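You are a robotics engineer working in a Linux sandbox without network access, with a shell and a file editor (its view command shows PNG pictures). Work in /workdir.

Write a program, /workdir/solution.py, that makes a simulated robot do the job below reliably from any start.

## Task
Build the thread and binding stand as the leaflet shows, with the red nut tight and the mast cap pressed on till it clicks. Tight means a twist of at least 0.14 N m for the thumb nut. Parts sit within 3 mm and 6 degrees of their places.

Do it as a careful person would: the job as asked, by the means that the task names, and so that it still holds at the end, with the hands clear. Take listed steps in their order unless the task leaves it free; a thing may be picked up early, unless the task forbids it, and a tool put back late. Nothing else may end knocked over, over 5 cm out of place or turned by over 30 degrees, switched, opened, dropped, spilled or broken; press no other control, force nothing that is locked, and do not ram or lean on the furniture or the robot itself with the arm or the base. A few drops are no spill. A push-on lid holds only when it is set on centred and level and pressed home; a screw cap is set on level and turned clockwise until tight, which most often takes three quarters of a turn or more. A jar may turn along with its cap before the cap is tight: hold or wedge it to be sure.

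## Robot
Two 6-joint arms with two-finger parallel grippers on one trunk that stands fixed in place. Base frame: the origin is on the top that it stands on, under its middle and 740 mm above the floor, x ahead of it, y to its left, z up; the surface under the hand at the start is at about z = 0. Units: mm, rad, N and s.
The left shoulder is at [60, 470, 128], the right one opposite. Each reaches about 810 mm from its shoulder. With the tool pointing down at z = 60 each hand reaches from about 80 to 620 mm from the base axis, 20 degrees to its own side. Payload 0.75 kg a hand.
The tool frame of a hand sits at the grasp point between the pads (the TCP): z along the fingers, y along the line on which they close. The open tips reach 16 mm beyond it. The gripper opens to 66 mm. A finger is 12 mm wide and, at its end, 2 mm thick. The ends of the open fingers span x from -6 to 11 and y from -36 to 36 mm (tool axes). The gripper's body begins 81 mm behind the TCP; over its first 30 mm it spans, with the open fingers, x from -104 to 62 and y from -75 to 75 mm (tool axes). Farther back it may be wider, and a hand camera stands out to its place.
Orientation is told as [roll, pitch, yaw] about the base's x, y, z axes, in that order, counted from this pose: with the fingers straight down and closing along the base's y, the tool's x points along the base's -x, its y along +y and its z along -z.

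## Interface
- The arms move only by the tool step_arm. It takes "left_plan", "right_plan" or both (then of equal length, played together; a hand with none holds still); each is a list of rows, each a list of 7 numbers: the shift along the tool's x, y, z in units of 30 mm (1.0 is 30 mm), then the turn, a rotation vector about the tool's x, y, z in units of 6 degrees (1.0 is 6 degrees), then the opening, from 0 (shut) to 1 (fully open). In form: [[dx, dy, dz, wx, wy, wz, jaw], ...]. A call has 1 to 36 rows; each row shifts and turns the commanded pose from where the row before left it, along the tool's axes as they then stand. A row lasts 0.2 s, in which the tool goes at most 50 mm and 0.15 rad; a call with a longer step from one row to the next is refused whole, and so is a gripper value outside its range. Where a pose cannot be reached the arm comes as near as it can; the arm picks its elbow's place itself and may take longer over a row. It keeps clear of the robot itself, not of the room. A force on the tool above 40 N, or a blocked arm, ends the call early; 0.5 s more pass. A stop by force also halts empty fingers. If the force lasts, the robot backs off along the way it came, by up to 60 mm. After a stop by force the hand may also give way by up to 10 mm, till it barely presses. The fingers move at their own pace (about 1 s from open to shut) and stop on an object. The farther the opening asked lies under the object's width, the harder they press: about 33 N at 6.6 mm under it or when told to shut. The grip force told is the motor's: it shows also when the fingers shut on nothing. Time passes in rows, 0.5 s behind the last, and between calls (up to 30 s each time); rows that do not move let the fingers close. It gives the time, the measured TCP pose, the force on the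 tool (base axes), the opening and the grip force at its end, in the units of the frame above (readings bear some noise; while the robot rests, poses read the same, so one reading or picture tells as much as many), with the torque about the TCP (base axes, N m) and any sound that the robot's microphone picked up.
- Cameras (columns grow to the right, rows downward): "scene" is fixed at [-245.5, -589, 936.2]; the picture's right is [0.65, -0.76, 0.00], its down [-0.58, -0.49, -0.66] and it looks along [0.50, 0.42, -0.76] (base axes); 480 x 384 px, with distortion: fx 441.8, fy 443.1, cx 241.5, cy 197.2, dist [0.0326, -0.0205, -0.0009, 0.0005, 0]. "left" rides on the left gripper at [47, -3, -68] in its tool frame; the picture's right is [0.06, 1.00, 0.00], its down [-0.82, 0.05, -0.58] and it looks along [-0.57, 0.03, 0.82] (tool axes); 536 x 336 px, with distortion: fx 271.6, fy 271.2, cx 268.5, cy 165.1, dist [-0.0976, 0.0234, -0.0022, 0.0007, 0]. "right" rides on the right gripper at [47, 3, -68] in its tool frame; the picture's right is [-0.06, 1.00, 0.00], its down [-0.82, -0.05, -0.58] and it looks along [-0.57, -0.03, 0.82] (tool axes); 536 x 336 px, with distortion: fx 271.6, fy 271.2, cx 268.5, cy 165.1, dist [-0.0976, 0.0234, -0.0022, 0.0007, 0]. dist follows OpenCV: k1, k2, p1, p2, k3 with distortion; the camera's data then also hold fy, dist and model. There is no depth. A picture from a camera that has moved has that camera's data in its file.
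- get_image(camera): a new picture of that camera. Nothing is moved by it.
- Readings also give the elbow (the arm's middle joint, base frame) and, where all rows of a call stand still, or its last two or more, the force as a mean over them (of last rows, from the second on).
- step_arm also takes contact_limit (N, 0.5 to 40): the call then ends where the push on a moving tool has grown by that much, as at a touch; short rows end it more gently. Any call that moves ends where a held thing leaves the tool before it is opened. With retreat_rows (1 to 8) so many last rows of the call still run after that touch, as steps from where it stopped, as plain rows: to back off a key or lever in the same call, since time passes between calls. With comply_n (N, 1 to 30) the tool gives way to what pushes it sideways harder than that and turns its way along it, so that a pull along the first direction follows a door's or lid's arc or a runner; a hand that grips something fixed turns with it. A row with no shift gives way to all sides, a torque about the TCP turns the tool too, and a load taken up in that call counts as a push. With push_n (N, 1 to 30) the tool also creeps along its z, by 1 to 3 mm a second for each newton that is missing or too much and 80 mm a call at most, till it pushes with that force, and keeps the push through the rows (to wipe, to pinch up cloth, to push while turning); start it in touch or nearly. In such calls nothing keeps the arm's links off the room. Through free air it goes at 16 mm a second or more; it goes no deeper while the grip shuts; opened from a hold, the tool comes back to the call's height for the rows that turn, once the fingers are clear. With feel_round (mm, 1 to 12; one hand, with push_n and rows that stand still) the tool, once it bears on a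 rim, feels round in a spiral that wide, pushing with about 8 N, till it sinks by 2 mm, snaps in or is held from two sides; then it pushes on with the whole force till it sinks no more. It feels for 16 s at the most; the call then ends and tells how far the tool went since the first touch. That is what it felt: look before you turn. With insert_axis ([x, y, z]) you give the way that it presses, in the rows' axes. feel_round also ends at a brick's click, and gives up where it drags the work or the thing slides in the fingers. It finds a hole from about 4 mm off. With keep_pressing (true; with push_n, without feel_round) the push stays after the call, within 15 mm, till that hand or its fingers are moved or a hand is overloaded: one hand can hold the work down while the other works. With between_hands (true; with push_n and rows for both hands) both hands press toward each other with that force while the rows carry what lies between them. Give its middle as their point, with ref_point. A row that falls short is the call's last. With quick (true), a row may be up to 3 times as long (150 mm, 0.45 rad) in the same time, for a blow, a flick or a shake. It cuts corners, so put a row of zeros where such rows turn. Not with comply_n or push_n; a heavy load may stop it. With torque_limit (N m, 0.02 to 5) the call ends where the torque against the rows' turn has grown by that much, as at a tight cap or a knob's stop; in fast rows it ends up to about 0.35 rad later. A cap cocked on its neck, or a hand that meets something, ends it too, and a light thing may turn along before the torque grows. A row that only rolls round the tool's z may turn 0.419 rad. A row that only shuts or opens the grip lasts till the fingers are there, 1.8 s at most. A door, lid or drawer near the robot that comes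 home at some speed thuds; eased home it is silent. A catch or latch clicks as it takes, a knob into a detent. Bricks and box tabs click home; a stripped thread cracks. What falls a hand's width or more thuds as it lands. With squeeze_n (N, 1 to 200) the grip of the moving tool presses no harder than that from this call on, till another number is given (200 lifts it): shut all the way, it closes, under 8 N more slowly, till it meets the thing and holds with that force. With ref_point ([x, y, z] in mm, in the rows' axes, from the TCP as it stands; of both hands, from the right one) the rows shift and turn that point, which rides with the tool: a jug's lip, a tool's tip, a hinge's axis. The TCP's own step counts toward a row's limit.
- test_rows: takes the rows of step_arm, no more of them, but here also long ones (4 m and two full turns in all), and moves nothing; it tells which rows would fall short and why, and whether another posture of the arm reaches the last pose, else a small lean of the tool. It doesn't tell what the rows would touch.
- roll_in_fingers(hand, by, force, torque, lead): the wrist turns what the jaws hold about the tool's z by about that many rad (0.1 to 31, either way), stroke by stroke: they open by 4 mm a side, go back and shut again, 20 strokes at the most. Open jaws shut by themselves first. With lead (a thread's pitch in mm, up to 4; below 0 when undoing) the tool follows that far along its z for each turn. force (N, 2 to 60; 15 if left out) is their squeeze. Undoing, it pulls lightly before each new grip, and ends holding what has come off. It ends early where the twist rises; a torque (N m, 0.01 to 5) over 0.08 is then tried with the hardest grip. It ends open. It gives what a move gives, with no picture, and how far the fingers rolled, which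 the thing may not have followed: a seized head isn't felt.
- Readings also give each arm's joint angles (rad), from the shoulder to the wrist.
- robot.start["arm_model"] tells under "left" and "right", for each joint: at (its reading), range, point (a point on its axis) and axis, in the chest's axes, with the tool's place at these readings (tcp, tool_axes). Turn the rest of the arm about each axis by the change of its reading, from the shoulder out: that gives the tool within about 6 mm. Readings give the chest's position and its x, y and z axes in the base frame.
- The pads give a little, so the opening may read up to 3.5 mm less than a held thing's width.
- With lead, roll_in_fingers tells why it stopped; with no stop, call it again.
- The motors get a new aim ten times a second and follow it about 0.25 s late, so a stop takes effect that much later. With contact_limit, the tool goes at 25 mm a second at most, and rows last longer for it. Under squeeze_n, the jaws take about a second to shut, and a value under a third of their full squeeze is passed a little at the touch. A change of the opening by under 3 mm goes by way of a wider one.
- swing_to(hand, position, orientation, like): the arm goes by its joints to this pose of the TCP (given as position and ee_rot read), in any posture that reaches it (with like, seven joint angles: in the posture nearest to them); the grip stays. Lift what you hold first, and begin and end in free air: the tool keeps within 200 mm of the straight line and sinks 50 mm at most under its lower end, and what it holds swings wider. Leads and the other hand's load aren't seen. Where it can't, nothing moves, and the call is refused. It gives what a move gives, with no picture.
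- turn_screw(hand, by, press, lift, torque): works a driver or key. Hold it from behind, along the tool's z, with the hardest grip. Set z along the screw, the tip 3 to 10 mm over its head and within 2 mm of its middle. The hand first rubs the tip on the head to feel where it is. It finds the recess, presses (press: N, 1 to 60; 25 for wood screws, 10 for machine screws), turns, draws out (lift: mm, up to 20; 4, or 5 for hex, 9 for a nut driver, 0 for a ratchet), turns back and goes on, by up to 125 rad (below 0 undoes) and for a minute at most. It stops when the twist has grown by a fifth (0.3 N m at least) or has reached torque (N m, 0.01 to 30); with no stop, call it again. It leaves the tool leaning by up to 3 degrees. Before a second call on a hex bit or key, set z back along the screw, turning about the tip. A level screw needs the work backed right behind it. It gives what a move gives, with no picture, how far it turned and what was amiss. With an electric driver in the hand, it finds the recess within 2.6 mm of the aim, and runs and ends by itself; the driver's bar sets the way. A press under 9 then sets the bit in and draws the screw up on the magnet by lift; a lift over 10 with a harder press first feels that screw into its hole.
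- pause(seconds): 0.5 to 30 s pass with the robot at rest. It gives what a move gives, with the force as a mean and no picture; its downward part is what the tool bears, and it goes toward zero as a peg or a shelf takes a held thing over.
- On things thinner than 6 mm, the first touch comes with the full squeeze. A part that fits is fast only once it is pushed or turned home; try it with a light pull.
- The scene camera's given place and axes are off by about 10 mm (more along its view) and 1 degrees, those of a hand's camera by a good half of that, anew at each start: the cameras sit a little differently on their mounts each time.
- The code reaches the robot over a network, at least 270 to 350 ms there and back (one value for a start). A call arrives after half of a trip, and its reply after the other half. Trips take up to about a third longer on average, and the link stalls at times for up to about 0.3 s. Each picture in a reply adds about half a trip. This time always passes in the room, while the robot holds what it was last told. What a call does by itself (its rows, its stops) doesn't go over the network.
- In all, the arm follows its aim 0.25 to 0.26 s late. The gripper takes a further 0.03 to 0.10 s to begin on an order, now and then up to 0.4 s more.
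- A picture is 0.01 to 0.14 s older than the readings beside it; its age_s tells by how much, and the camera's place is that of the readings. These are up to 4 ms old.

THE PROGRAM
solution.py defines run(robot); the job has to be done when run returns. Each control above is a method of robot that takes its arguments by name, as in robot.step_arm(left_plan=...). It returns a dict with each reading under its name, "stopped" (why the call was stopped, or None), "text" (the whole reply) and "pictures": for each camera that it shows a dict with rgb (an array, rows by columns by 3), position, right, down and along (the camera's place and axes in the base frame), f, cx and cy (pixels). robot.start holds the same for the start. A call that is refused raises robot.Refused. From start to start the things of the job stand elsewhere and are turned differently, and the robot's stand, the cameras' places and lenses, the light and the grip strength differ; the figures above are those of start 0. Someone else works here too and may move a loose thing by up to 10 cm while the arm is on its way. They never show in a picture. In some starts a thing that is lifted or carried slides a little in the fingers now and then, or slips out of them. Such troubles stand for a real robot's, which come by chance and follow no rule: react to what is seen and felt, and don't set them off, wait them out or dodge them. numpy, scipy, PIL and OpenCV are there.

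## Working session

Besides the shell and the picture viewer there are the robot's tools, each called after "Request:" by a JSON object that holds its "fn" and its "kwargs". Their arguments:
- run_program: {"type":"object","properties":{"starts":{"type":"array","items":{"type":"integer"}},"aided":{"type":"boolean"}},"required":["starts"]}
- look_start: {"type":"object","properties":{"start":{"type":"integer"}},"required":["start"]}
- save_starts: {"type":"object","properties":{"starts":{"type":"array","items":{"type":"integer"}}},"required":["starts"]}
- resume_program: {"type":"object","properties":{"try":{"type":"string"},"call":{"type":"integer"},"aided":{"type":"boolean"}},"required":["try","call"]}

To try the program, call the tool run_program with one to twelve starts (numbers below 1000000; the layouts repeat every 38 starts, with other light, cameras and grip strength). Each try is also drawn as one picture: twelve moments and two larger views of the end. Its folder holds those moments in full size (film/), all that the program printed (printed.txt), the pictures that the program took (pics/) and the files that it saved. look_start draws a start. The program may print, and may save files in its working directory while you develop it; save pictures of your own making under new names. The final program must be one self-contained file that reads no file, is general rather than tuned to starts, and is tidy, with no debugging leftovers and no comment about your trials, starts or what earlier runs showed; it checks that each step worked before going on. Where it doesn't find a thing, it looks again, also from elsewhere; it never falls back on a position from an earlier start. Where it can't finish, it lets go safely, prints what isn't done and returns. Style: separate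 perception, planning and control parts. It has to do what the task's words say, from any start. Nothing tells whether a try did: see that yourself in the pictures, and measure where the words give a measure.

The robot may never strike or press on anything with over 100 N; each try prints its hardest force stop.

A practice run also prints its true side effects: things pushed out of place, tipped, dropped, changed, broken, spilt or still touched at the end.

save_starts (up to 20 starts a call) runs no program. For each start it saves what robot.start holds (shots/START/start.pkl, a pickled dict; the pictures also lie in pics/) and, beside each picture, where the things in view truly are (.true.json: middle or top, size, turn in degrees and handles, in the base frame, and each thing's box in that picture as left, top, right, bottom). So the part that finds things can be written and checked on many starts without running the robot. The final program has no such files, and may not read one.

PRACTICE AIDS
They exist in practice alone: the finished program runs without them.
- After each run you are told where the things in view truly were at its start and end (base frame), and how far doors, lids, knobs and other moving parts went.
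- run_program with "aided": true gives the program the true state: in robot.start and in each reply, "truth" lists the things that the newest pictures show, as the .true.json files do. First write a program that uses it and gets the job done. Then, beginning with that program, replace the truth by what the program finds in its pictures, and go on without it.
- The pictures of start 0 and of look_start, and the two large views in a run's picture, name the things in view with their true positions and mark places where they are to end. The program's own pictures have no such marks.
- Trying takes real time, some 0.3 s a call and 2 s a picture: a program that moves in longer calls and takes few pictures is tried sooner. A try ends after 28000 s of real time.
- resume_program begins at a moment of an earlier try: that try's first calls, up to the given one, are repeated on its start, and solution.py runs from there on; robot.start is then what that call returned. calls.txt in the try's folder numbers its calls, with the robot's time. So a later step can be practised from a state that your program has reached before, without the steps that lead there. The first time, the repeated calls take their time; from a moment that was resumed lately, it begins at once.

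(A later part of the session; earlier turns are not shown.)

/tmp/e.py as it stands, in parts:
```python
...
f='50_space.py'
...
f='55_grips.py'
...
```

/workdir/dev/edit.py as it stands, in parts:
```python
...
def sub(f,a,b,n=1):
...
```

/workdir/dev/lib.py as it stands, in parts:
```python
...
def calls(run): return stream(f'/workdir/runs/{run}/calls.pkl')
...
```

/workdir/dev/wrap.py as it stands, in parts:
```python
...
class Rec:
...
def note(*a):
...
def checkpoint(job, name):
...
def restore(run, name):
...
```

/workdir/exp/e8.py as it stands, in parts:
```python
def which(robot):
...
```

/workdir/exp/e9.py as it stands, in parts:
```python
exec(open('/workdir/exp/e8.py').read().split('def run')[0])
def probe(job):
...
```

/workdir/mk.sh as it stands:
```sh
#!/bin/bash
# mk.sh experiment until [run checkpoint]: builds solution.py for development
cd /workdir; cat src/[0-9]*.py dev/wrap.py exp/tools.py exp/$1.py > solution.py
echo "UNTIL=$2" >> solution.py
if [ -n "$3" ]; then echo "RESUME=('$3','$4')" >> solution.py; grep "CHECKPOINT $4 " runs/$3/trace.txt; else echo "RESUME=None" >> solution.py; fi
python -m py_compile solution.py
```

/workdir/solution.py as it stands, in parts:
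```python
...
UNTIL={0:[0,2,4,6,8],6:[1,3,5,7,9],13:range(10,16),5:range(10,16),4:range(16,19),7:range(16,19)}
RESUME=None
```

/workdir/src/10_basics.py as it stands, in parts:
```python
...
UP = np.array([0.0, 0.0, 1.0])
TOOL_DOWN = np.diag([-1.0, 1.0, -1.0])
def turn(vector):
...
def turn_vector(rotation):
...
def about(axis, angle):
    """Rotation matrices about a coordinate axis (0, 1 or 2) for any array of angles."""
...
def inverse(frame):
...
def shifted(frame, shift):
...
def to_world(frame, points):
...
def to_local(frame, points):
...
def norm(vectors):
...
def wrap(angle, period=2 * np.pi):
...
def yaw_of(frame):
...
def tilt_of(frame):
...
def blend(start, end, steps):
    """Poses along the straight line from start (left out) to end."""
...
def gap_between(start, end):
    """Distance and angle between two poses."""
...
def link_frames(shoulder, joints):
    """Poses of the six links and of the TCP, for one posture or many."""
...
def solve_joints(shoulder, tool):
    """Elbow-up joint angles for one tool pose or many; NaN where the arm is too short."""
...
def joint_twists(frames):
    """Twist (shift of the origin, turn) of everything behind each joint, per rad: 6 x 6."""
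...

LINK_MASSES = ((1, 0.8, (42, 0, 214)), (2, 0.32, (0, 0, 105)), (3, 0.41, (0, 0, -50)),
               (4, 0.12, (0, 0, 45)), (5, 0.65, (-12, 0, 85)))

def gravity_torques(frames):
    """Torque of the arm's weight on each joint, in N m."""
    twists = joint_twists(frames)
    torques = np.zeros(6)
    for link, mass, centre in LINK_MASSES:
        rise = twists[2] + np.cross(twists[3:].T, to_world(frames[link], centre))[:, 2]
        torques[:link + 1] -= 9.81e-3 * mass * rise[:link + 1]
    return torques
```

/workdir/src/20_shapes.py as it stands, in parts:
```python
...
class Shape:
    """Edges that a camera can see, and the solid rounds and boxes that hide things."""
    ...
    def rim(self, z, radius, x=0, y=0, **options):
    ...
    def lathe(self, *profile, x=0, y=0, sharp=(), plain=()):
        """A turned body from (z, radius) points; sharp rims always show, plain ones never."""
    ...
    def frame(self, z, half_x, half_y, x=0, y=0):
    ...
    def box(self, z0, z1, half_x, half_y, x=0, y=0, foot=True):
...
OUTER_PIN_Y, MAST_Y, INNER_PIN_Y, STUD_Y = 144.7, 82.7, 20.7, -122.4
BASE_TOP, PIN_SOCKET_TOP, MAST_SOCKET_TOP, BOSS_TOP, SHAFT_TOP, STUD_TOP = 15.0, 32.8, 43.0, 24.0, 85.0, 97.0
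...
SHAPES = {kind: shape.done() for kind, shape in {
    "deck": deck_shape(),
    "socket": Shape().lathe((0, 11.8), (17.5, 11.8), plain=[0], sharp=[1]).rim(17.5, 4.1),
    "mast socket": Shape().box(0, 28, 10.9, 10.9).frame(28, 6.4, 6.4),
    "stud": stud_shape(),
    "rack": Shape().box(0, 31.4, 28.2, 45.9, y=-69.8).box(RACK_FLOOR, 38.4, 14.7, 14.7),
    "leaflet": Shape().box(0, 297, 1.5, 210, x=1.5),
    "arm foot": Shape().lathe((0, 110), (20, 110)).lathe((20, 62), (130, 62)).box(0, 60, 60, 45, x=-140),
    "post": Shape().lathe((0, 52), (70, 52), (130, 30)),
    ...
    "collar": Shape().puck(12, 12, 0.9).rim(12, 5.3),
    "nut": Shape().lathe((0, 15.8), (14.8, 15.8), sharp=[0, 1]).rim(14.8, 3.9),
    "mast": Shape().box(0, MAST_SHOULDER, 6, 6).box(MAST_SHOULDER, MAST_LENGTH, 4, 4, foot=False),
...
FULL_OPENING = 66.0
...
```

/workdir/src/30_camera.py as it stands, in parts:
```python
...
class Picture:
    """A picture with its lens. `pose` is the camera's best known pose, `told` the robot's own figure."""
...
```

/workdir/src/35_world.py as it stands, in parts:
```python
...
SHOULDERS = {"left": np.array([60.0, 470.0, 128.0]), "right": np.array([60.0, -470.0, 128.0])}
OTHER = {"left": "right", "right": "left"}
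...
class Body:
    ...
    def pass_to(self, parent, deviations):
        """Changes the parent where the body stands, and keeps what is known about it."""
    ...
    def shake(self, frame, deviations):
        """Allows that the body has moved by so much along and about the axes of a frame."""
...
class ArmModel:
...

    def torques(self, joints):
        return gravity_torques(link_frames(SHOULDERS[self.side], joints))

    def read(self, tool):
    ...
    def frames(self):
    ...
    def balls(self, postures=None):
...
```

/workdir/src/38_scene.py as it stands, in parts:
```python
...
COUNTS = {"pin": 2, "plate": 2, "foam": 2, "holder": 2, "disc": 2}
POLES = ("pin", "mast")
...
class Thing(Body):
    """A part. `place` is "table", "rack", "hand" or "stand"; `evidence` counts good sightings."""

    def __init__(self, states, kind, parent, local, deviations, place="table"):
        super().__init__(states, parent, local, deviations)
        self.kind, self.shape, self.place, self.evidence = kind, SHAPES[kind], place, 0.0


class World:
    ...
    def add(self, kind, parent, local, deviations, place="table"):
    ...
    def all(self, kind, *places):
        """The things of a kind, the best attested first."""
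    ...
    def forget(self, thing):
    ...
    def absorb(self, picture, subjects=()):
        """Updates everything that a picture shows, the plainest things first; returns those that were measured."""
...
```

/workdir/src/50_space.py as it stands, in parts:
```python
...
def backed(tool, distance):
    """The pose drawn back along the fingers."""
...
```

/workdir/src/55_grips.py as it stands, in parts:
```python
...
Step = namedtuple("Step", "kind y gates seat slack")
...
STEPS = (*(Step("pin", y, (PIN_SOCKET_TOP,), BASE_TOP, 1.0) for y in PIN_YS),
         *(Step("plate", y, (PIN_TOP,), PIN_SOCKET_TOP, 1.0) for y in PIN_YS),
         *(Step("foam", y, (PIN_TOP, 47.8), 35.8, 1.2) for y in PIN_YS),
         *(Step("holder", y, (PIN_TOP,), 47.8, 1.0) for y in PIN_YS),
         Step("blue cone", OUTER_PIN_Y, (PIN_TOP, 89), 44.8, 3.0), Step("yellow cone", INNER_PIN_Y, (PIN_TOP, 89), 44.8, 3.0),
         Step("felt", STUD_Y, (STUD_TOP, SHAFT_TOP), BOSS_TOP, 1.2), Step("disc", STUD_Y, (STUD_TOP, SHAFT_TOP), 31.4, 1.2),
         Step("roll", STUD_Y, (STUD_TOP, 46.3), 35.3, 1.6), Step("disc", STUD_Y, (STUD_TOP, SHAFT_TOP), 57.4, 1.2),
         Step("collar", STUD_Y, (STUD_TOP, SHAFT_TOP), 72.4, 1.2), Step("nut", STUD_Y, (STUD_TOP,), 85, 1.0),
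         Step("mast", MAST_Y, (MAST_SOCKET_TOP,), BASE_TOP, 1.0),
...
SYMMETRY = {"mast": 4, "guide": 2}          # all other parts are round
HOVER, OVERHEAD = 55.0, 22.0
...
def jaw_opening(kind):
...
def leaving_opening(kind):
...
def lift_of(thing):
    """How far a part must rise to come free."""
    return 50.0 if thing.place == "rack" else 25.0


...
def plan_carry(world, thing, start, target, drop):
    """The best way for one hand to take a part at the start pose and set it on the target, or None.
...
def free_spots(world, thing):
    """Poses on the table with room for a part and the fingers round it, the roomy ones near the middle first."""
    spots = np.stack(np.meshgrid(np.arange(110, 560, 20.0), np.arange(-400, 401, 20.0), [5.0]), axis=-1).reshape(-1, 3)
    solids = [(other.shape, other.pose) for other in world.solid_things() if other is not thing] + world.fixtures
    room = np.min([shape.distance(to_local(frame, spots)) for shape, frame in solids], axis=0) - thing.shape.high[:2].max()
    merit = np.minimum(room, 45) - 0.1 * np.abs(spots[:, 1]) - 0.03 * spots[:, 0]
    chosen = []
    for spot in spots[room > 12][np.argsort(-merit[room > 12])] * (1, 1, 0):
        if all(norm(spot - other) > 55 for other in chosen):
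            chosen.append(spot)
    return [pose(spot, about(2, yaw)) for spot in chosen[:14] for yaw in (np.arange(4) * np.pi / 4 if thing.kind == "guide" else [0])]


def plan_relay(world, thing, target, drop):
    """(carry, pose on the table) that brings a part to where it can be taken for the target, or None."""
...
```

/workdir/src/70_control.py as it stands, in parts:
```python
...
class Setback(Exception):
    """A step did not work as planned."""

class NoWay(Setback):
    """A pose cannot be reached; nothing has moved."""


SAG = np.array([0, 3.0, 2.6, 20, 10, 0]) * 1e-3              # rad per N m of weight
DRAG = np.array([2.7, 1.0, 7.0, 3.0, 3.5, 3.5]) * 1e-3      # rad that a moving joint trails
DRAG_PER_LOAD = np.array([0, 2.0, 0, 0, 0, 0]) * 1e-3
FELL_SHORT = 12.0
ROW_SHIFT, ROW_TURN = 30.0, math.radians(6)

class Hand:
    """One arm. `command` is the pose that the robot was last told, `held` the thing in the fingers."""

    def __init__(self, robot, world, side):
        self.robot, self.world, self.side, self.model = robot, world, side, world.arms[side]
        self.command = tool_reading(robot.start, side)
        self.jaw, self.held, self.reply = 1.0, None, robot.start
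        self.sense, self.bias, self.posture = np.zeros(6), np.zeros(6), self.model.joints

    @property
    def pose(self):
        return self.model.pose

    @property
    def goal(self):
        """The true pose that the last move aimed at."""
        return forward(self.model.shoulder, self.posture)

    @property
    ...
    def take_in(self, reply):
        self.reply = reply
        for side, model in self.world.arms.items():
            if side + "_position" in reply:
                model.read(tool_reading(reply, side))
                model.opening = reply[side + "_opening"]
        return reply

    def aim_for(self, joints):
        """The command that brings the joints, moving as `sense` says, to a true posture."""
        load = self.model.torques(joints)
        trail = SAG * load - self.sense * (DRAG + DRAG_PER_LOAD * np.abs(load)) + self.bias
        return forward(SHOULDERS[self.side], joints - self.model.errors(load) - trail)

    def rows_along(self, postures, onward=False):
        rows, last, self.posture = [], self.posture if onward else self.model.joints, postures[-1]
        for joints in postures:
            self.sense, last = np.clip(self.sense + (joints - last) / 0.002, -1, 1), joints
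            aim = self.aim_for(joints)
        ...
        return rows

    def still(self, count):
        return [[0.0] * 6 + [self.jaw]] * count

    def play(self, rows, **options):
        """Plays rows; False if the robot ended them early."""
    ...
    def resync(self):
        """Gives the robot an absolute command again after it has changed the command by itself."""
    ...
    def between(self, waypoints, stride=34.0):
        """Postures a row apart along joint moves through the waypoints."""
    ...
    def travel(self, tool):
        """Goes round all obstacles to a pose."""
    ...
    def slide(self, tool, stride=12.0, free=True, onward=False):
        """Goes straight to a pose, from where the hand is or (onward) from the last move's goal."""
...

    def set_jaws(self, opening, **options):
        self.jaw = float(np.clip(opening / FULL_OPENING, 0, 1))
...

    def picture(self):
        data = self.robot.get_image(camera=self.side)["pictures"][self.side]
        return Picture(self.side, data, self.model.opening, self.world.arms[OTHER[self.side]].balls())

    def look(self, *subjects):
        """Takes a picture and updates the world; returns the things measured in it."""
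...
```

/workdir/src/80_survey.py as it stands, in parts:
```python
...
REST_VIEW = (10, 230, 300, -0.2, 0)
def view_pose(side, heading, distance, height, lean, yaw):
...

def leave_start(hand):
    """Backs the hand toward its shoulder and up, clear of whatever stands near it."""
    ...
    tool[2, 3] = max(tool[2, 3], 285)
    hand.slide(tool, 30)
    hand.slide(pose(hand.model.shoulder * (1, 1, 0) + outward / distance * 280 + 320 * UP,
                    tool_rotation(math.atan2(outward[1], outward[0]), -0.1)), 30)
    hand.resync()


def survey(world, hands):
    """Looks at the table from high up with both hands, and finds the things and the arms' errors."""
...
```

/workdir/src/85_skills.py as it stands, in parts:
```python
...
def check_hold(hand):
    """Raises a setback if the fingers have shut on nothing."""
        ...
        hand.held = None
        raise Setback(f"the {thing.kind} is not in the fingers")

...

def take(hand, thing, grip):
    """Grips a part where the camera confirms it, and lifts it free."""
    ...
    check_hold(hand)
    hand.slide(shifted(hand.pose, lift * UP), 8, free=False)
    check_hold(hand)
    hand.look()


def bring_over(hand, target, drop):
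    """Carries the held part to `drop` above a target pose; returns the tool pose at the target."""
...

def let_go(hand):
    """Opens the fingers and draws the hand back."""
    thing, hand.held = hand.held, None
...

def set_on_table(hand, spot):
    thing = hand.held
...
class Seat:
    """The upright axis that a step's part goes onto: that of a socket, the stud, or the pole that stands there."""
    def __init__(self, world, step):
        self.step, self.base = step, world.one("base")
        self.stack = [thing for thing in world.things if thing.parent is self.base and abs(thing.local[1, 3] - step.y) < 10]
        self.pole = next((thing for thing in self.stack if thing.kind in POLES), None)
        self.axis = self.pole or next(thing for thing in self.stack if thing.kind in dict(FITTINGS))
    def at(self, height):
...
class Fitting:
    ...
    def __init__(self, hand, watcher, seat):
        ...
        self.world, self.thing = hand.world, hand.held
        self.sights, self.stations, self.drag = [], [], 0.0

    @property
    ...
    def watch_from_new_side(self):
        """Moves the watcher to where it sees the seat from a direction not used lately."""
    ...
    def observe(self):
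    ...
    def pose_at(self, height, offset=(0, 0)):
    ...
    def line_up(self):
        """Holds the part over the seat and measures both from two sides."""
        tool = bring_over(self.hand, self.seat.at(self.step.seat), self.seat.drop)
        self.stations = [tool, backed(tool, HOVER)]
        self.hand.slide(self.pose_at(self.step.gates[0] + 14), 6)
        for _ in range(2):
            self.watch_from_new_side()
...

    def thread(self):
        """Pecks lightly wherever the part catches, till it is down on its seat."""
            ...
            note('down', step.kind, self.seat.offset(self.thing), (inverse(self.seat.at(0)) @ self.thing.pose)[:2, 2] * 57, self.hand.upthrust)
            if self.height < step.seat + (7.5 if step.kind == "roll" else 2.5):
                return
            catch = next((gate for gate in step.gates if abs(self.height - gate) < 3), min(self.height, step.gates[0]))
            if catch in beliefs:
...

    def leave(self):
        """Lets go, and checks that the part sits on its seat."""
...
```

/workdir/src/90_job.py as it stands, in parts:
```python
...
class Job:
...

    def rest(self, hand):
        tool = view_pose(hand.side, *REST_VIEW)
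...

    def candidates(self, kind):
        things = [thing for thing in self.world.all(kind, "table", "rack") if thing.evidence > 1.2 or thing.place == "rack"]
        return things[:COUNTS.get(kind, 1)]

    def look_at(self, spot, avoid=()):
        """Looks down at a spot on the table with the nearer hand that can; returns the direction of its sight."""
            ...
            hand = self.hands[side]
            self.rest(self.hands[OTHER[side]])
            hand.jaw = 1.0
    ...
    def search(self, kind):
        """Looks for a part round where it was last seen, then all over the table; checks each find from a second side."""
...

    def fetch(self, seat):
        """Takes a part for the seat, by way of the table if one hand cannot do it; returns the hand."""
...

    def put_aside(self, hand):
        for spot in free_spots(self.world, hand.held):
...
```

```bash
cd /workdir && cp -r src /tmp/src_before_021 && python - <<'E'
import sys; sys.path.insert(0,'dev')
from edit import *
# shapes
sub('20_shapes.py','''Shape().lathe((0, 15.8), (14.8, 15.8), sharp=[0, 1]).rim(14.8, 3.9),''','''Shape().lathe((0, 10), (3.8, 10), plain=[1]).lathe((3.8, 15.7), (14.8, 15.7), (16, 14.5)).rim(16, 3.9),''')
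sub('20_shapes.py','''Shape().lathe((0, 110), (20, 110)).lathe((20, 62), (130, 62)).box(0, 60, 60, 45, x=-140),''','''Shape().lathe((0, 108), (75, 98)).lathe((75, 62), (130, 62)).box(0, 60, 60, 45, x=-140),''')
# kinematics: load with a push
between('10_basics.py','def gravity_torques',None,'''def joint_loads(frames, push=0.0):
    """Torque on each joint, in N m, from the arm's weight and from the hand pushing down with so many N."""
    twists = joint_twists(frames)
    torques = np.zeros(6)
    for link, weight, centre in (*LINK_WEIGHTS, (6, -push, (0, 0, 20))):
        rise = twists[2] + np.cross(twists[3:].T, to_world(frames[link], centre))[:, 2]
        torques[:link + 1] -= 1e-3 * weight * rise[:link + 1]
    return torques
''')
between('10_basics.py','LINK_MASSES =','\n\ndef joint_loads','''LINK_WEIGHTS = ((1, 7.85, (42, 0, 214)), (2, 3.14, (0, 0, 105)), (3, 4.02, (0, 0, -50)),
                (4, 1.18, (0, 0, 45)), (5, 6.38, (-12, 0, 85)))
''')
sub('35_world.py','''    def torques(self, joints):
        return gravity_torques(link_frames(SHOULDERS[self.side], joints))''','''    def torques(self, joints, push=0.0):
        return joint_loads(link_frames(SHOULDERS[self.side], joints), push)''')
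sub('38_scene.py','''`place` is "table", "rack", "hand" or "stand"; `evidence` counts good sightings."""''','''`place` is "table", "rack", "hand", "seat" (on the stand, not yet home) or "stand";
    `evidence` counts good sightings."""''')
# steps
sub('55_grips.py','''Step("disc", STUD_Y, (STUD_TOP, SHAFT_TOP), 57.4, 1.2),
         Step("collar", STUD_Y, (STUD_TOP, SHAFT_TOP), 72.4, 1.2), Step("nut", STUD_Y, (STUD_TOP,), 85, 1.0),''','''Step("disc", STUD_Y, (STUD_TOP, SHAFT_TOP), 56.9, 1.2),
         Step("collar", STUD_Y, (STUD_TOP, SHAFT_TOP), 72, 1.2), Step("nut", STUD_Y, (STUD_TOP,), 92.3, 1.0),''')
sub('55_grips.py','''    return 50.0 if thing.place == "rack" else 25.0''','''    return {"rack": 50.0, "seat": 0.0}.get(thing.place, 25.0)''')
sub('55_grips.py','''    merit = np.minimum(room, 45)''','''    room[np.min([norm(spots - frame[:3, 3]) - shape.high[0] for shape, frame in world.fixtures], axis=0) < 125] = 0
    merit = np.minimum(room, 45)''')
# control
sub('70_control.py','''class NoWay(Setback):
    """A pose cannot be reached; nothing has moved."""
''','''class NoWay(Setback):
    """A pose cannot be reached; nothing has moved."""


class Dropped(Setback):
    """The fingers hold nothing."""
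''')
sub('70_control.py','''class Hand:
    """One arm. `command` is the pose that the robot was last told, `held` the thing in the fingers."""
''','''def row_between(start, end, jaw):
    step = inverse(start) @ end
    return [*(step[:3, 3] / ROW_SHIFT).tolist(), *(turn_vector(step[:3, :3]) / ROW_TURN).tolist(), jaw]


class Hand:
    """One arm. `command` is the pose that the robot was last told, `held` the thing in the fingers."""
''')
sub('70_control.py','''self.jaw, self.held, self.reply = 1.0, None, robot.start''','''self.jaw, self.held, self.reply, self.sounds = 1.0, None, robot.start, ""''')
sub('70_control.py','''        self.reply = reply
''','''        self.reply, self.sounds = reply, self.sounds + str(reply.get("heard") or "")
''')
sub('70_control.py','''    def aim_for(self, joints):
        """The command that brings the joints, moving as `sense` says, to a true posture."""
        load = self.model.torques(joints)''','''    def aim_for(self, joints, push=0.0):
        """The command that brings the joints, moving as `sense` says, to a true posture."""
        load = self.model.torques(joints, push)''')
between('70_control.py','    def rows_along','    def still','''    def rows_to(self, aim):
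        shift, angle = gap_between(self.command, aim)
        stages = [self.command, *blend(self.command, aim, 1 + int(max(shift / 48, angle / 0.145)))]
        self.command = aim
        return [row_between(start, end, self.jaw) for start, end in zip(stages, stages[1:])]

    def rows_along(self, postures, onward=False):
        rows, last, self.posture = [], self.posture if onward else self.model.joints, postures[-1]
        for joints in postures:
            self.sense, last = np.clip(self.sense + (joints - last) / 0.002, -1, 1), joints
            rows += self.rows_to(self.aim_for(joints))
        return rows

''')
sub('70_control.py','''    def set_jaws(self''','''    def may_reach(self, tools, opening):
        """Asks the robot, without moving, whether it would let the hand take these poses in turn."""
        postures = solve_joints(self.model.shoulder, np.array(tools))
        if not np.isfinite(postures).all():
            return False
        aims = [self.command, *map(self.aim_for, [*np.linspace(self.model.joints, postures[0], 5)[1:], *postures[1:]])]
        rows = [row_between(start, end, opening / FULL_OPENING) for start, end in zip(aims, aims[1:])]
        return "fall short" not in self.robot.test_rows(**{self.side + "_plan": rows})["text"]

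    def press(self, force):
        """Bears straight down where the hand stands, by commanding as much more as the joints give."""
        self.posture = self.model.joints
        if not self.play(self.rows_to(self.aim_for(self.posture, force)) + self.still(1)):
            self.resync()

    def roll(self, angle, lead, torque):
        """Turns what the fingers hold; returns how far they rolled and why they stopped."""
        reply = self.take_in(self.robot.roll_in_fingers(hand=self.side, by=angle, lead=lead, torque=torque))
        return reply["fingers rolled"], reply["stopped"]

    def set_jaws(self''')
sub('70_control.py','''        data = self.robot.get_image(camera=self.side)["pictures"][self.side]
''','''        data = self.robot.get_image(camera=self.side)["pictures"][self.side]
''')
sub('80_survey.py','''    hand.slide(tool, 30)
''','''    hand.slide(tool, 30, free=False)
''')
sub('80_survey.py','''outward[0]), -0.1)), 30)''','''outward[0]), -0.1)), 30, free=False)''')
sub('80_survey.py','''def leave_start(hand):''','''def rest(hand):
    """Takes the hand out of the other's way, and renews its command there."""
    tool = view_pose(hand.side, *REST_VIEW)
    if gap_between(hand.pose, tool)[0] > 30:
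        hand.travel(tool)
        hand.resync()


def leave_start(hand):''')
# skills
sub('85_skills.py','raise Setback(f"the {thing.kind} is not in the fingers")','raise Dropped(f"the {thing.kind} is not in the fingers")')
sub('85_skills.py','''def take(hand, thing, grip):''','''def body_allows(hand, thing, grip):
    """Whether the robot, which keeps well off its own body, lets the hand take a part by this grip."""
    if min(norm(thing.position - frame[:3, 3]) for _, frame in hand.world.fixtures) > 260:
        return True
    rest(hand)
    tool = thing.pose @ grip
    nudged = [shifted(tool, (x, y, -3)) for x in (-4, 4) for y in (-4, 4)]
    if hand.may_reach([shifted(backed(tool, HOVER), 70 * UP), backed(tool, HOVER), *nudged], jaw_opening(thing.kind)):
        return True
    hand.world.bumps[hand.side].append(solve_joints(hand.model.shoulder, tool))
    return False


def take(hand, thing, grip):''')
sub('85_skills.py','''    hand.slide(shifted(hand.pose, lift * UP), 8, free=False)
    check_hold(hand)
    hand.look()
''','''    if lift:
        hand.slide(shifted(hand.pose, lift * UP), 8, free=False)
        check_hold(hand)
    hand.look()
''')
between('85_skills.py','def let_go','def set_on_table','''def let_go(hand, kind):
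    """Opens the fingers and draws the hand back."""
    hand.held = None
    hand.set_jaws(leaving_opening(kind))
    hand.slide(backed(hand.pose, HOVER), 10, free=False)


''')
sub('85_skills.py','''    let_go(hand)
    hand.look(thing)''','''    let_go(hand, thing.kind)
    hand.look(thing)''')
sub('85_skills.py','''if thing.parent is self.base and abs(thing.local[1, 3] - step.y) < 10]''','''if thing.parent is self.base
                      and thing.place == "stand" and abs(thing.local[1, 3] - step.y) < 10]''')
sub('85_skills.py','''    @property
    def drop(self):''','''    def carries(self, thing):
        """Whether a part is past the first gate."""
        offset = self.offset(thing)
        return norm(offset[:2]) < 15 and offset[2] < self.step.gates[0] - 2

    @property
    def drop(self):''')
sub('85_skills.py','''        self.sights, self.stations, self.drag = [], [], 0.0
''','''        self.sights, self.stations, self.drag = [], [], 5.0
        self.home, self.expected, self.fast = self.step.seat, self.step.seat, True
''')
sub('85_skills.py','''        tool = bring_over(self.hand, self.seat.at(self.step.seat), self.seat.drop)
        self.stations = [tool, backed(tool, HOVER)]
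        self.hand.slide(self.pose_at(self.step.gates[0] + 14), 6)
''','''        tool = self.hand.pose
        if not self.seat.carries(self.thing):
            tool = bring_over(self.hand, self.seat.at(self.step.seat), self.seat.drop)
            self.hand.slide(self.pose_at(self.step.gates[0] + 14), 6)
        self.stations = [tool, backed(tool, HOVER)]
''')
sub('85_skills.py','''            if self.height < step.seat + (7.5 if step.kind == "roll" else 2.5):
                return
''','''            if self.is_down():
                return
''')
sub('85_skills.py','''    def thread(self):''','''    def is_down(self):
        """Whether the part may be let go. The roll falls the last bit, since a finger is in its bore."""
        return self.height < self.step.seat + (7.5 if self.step.kind == "roll" else 2.5)

    def thread(self):''')
between('85_skills.py','    def leave(self):',None,'''    def fasten(self):
        """Most parts hold by their weight."""

    def leave(self):
        """Lets go, and takes the part to lie on its seat."""
        kind, seat = self.step.kind, self.seat
        spin = yaw_of(inverse(seat.base.pose) @ self.thing.pose)
        spin = wrap(spin, 2 * np.pi / SYMMETRY[kind]) if kind in SYMMETRY else 0.0
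        local = pose(to_local(seat.base.pose, seat.at(self.expected)[:3, 3]), about(2, spin))
        self.world.forget(self.thing)
        self.thing = self.world.add(kind, seat.base, local, [0.3, 0.3, 0.2 if kind in POLES else 1.0, 0.012, 0.012, 0.03], "seat")
        let_go(self.hand, kind)

    def check(self):
        """Raises a setback unless the watcher sees the part in its place."""
        thing, self.stations = self.thing, []
        seen = bool(self.sights) and thing in self.observe()
        for _ in range(3):
            if not (seen and self.is_home()):
                thing.shake(thing.pose, [0.3, 0.3, 2.0, 0.02, 0.02, 0.03])
                seen = thing in self.watch_from_new_side() or seen
        note('placed', thing.kind, seen, self.fast, self.seat.offset(thing), thing.local[:2, 2] * 57)
        if not seen:
            self.world.forget(thing)
            raise Setback(f"the {thing.kind} is not on the stand")
        if not (self.fast and self.is_home()):
            raise Setback(f"the {thing.kind} is not home")
        thing.place = "stand"

    def is_home(self):
        return norm(self.seat.offset(self.thing) - self.home * UP) < 2.8 and tilt_of(self.thing.pose) < math.radians(5)

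    def carry_out(self):
        self.hand.sounds = ""
        with suppress(Dropped):
            self.line_up()
            if not self.is_down():
                self.thread()
            self.fasten()
        self.leave()
        self.check()


class Screwing(Fitting):
    """Turns the nut down its thread till the wrist feels it tight."""

    LEAD, TRAVEL, TORQUE = 1.25, 8.0, 0.25

    def __init__(self, hand, watcher, seat):
        super().__init__(hand, watcher, seat)
        self.home, self.fast = self.step.seat - self.TRAVEL, False

    def fasten(self):
        rest(self.watcher)
        self.sights, self.expected = [], self.height
        for _ in range(4):
            rolled, stop = self.hand.roll(31, self.LEAD, self.TORQUE)
            self.expected = max(self.home, self.expected - rolled * self.LEAD / (2 * np.pi))
            note('roll', rolled, stop, self.expected)
            if stop:
                self.fast = "twist" in stop
                break
        self.hand.resync()


class Capping(Fitting):
    """Presses the cap straight down, harder and harder, till it clicks."""

    def __init__(self, hand, watcher, seat):
        super().__init__(hand, watcher, seat)
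        self.fast = False

    def fasten(self):
        for force in range(6, 40, 3):
            self.fast = any(sound in self.hand.sounds for sound in ("snap", "click"))
            note('press', force - 3, self.fast, self.hand.reply[self.hand.side + '_ft_force'], self.seat.offset(self.thing))
            if self.fast or self.hand.upthrust > 33:
                break
            self.hand.press(force)
        self.hand.press(0)
''')
between('90_job.py','    def rest(self, hand):','    def look_at','''    def candidates(self, kind):
        things = [thing for thing in self.world.all(kind, "table", "rack") if thing.evidence > 1.2 or thing.place == "rack"]
        return self.world.all(kind, "seat") or things[:COUNTS.get(kind, 1)]

''')
sub('90_job.py','self.rest(','rest(',0)
between('90_job.py','    def fetch(self, seat):','    def put_aside','''    def plan(self, seat):
        """A carry for the seat's part, and the spot on the table where it ends if one hand cannot do it."""
        world, target, things = self.world, seat.at(seat.step.seat), self.candidates(seat.step.kind)
        for _ in range(25):
            carries = [plan_carry(world, thing, thing.pose, target, seat.drop) for thing in things]
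            carry, spot = max(filter(None, carries), key=lambda option: option.merit, default=None), None
            if not carry:
                relays = (plan_relay(world, thing, target, seat.drop) for thing in things)
                carry, spot = next(filter(None, relays), (None, None))
            if not carry:
                break
            note('carry', carry.side, carry.merit, carry.thing.position, carry.grip[2, 3], tilt_of(carry.grip @ pose(rotation=TOOL_DOWN)) * 57, spot is not None and spot[:2, 3])
            rest(self.hands[OTHER[carry.side]])
            if body_allows(self.hands[carry.side], carry.thing, carry.grip):
                return carry, spot
        raise Setback(f"the {seat.step.kind} is out of reach")

    def fetch(self, seat):
        """Takes a part for the seat, by way of the table if need be; returns the hand that holds it."""
        for _ in range(3):
            if not self.candidates(seat.step.kind):
                self.search(seat.step.kind)
            carry, spot = self.plan(seat)
            hand = self.hands[carry.side]
            take(hand, carry.thing, carry.grip)
            if spot is None:
                return hand
            set_on_table(hand, spot)
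        raise Setback(f"the {seat.step.kind} cannot be brought to the stand")

    def mount(self, step):
        seat = Seat(self.world, step)
        hand = next((hand for hand in self.hands.values() if hand.held), None) or self.fetch(seat)
        watcher = self.hands[OTHER[hand.side]]
        rest(watcher)
        {"nut": Screwing, "cap": Capping}.get(step.kind, Fitting)(hand, watcher, seat).carry_out()

''')
E
cat > exp/e7.py <<'E'
exec(open('/workdir/exp/e8.py').read().split('def run')[0])
def run(robot):
    robot=Rec(robot)
    try:
        if RESUME: job=restore(*RESUME)
        else:
            job=Job(robot); job.start=which(robot); note('start',job.start); survey(job.world,list(job.hands.values())); checkpoint(job,'0'); note('start',job.start,job.world.walls,[(k,[round(t.evidence,1) for t in job.world.all(k)]) for k in SHAPES if job.world.all(k)])
        for i in (UNTIL.get(job.start,range(19)) if isinstance(UNTIL,dict) else range(UNTIL)):
            if i<job.done: continue
            note('=====',i,STEPS[i].kind); job.carry_out(STEPS[i]); job.done=i+1; checkpoint(job,str(job.done))
        for h in job.hands.values(): rest(h)
        print('all done')
    except Exception as e: note('CRASH',traceback.format_exc()); print('crash',repr(e)[:100])
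E
cat > /tmp/nutfit.py <<'E'
exec(open('/workdir/dev/lib.py').read()); exec(open('/workdir/dev/wrap.py').read()); note=print
for run in ('020_start5','020_start13'):
    job=restore(run,'nut'); w=job.world; F=job.F; last=None
    for n,nm,k,r in calls(run):
        if 'left_opening' in r: last=r
        if nm=='get_image' and n>=(244 if run=='020_start5' else 267):
            if n>(253 if run=='020_start5' else 274) and F.thing.place=='hand': F.thing.pass_to(F.seat.base,[.3,.3,.3,.01,.01,.01]); F.thing.place='stand'
            F.hand.take_in(last) if hasattr(F.hand,'sounds') else (setattr(F.hand,'sounds',''),F.hand.take_in(last))
            h=k['camera']; p=Picture(h,r['pictures'][h],last[h+'_opening'],w.arms[OTHER[h]].balls())
            F.thing.shake(F.seat.at(90),[.5,.5,3,.02,.02,0]); seen=w.absorb(p,())
            print(run,n,F.thing in seen,F.seat.offset(F.thing),[(round(f.support,2),len(f.local)) for f,ok,kk in p.fits if kk=='nut'])
E
python /tmp/nutfit.py
```

```text
020_start5 244 True [ -2.42  -2.45 112.59] [(0.95, 43)]
020_start5 246 True [ -2.37  -2.88 111.67] [(0.98, 65)]
020_start5 253 True [ 0.15 -0.7  93.03] [(0.92, 59)]
020_start5 255 True [-0.32 -1.   92.33] [(0.9, 73)]
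020_start5 257 True [-0.25 -0.94 91.09] [(0.95, 75)]
020_start5 259 True [-0.25 -0.9  88.58] [(0.8, 49)]
020_start5 261 True [-0.02 -1.09 85.91] [(0.93, 30)]
020_start13 267 True [ -1.03  -2.71 112.18] [(1.0, 42)]
020_start13 269 True [ -3.15  -1.74 110.53] [(1.0, 47)]
020_start13 274 True [-1.07 -1.34 92.09] [(1.0, 45)]
020_start13 276 True [-1.75 -2.14 91.01] [(1.0, 41)]
020_start13 278 True [-1.9  -2.63 90.77] [(1.0, 54)]
020_start13 280 True [-2.03 -2.83 90.66] [(1.0, 54)]
020_start13 282 True [-2.1  -2.89 90.64] [(0.98, 53)]
020_start13 284 True [-2.15 -2.94 90.62] [(0.96, 53)]
020_start13 286 True [-2.2  -3.   90.58] [(0.96, 53)]
```

```bash
cd /workdir && sed -i 's/LEAD, TRAVEL, TORQUE = 1.25, 8.0, 0.25/LEAD, TRAVEL, TORQUE = 1.25, 7.5, 0.25/' src/85_skills.py && ./mk.sh e7 19 && python -m pyflakes solution.py 2>/dev/null | head; df -h /workdir | tail -1; du -sh runs
```

```text
/dev/vda        252G  4.5G   77G   6% /
1.9G	runs
```

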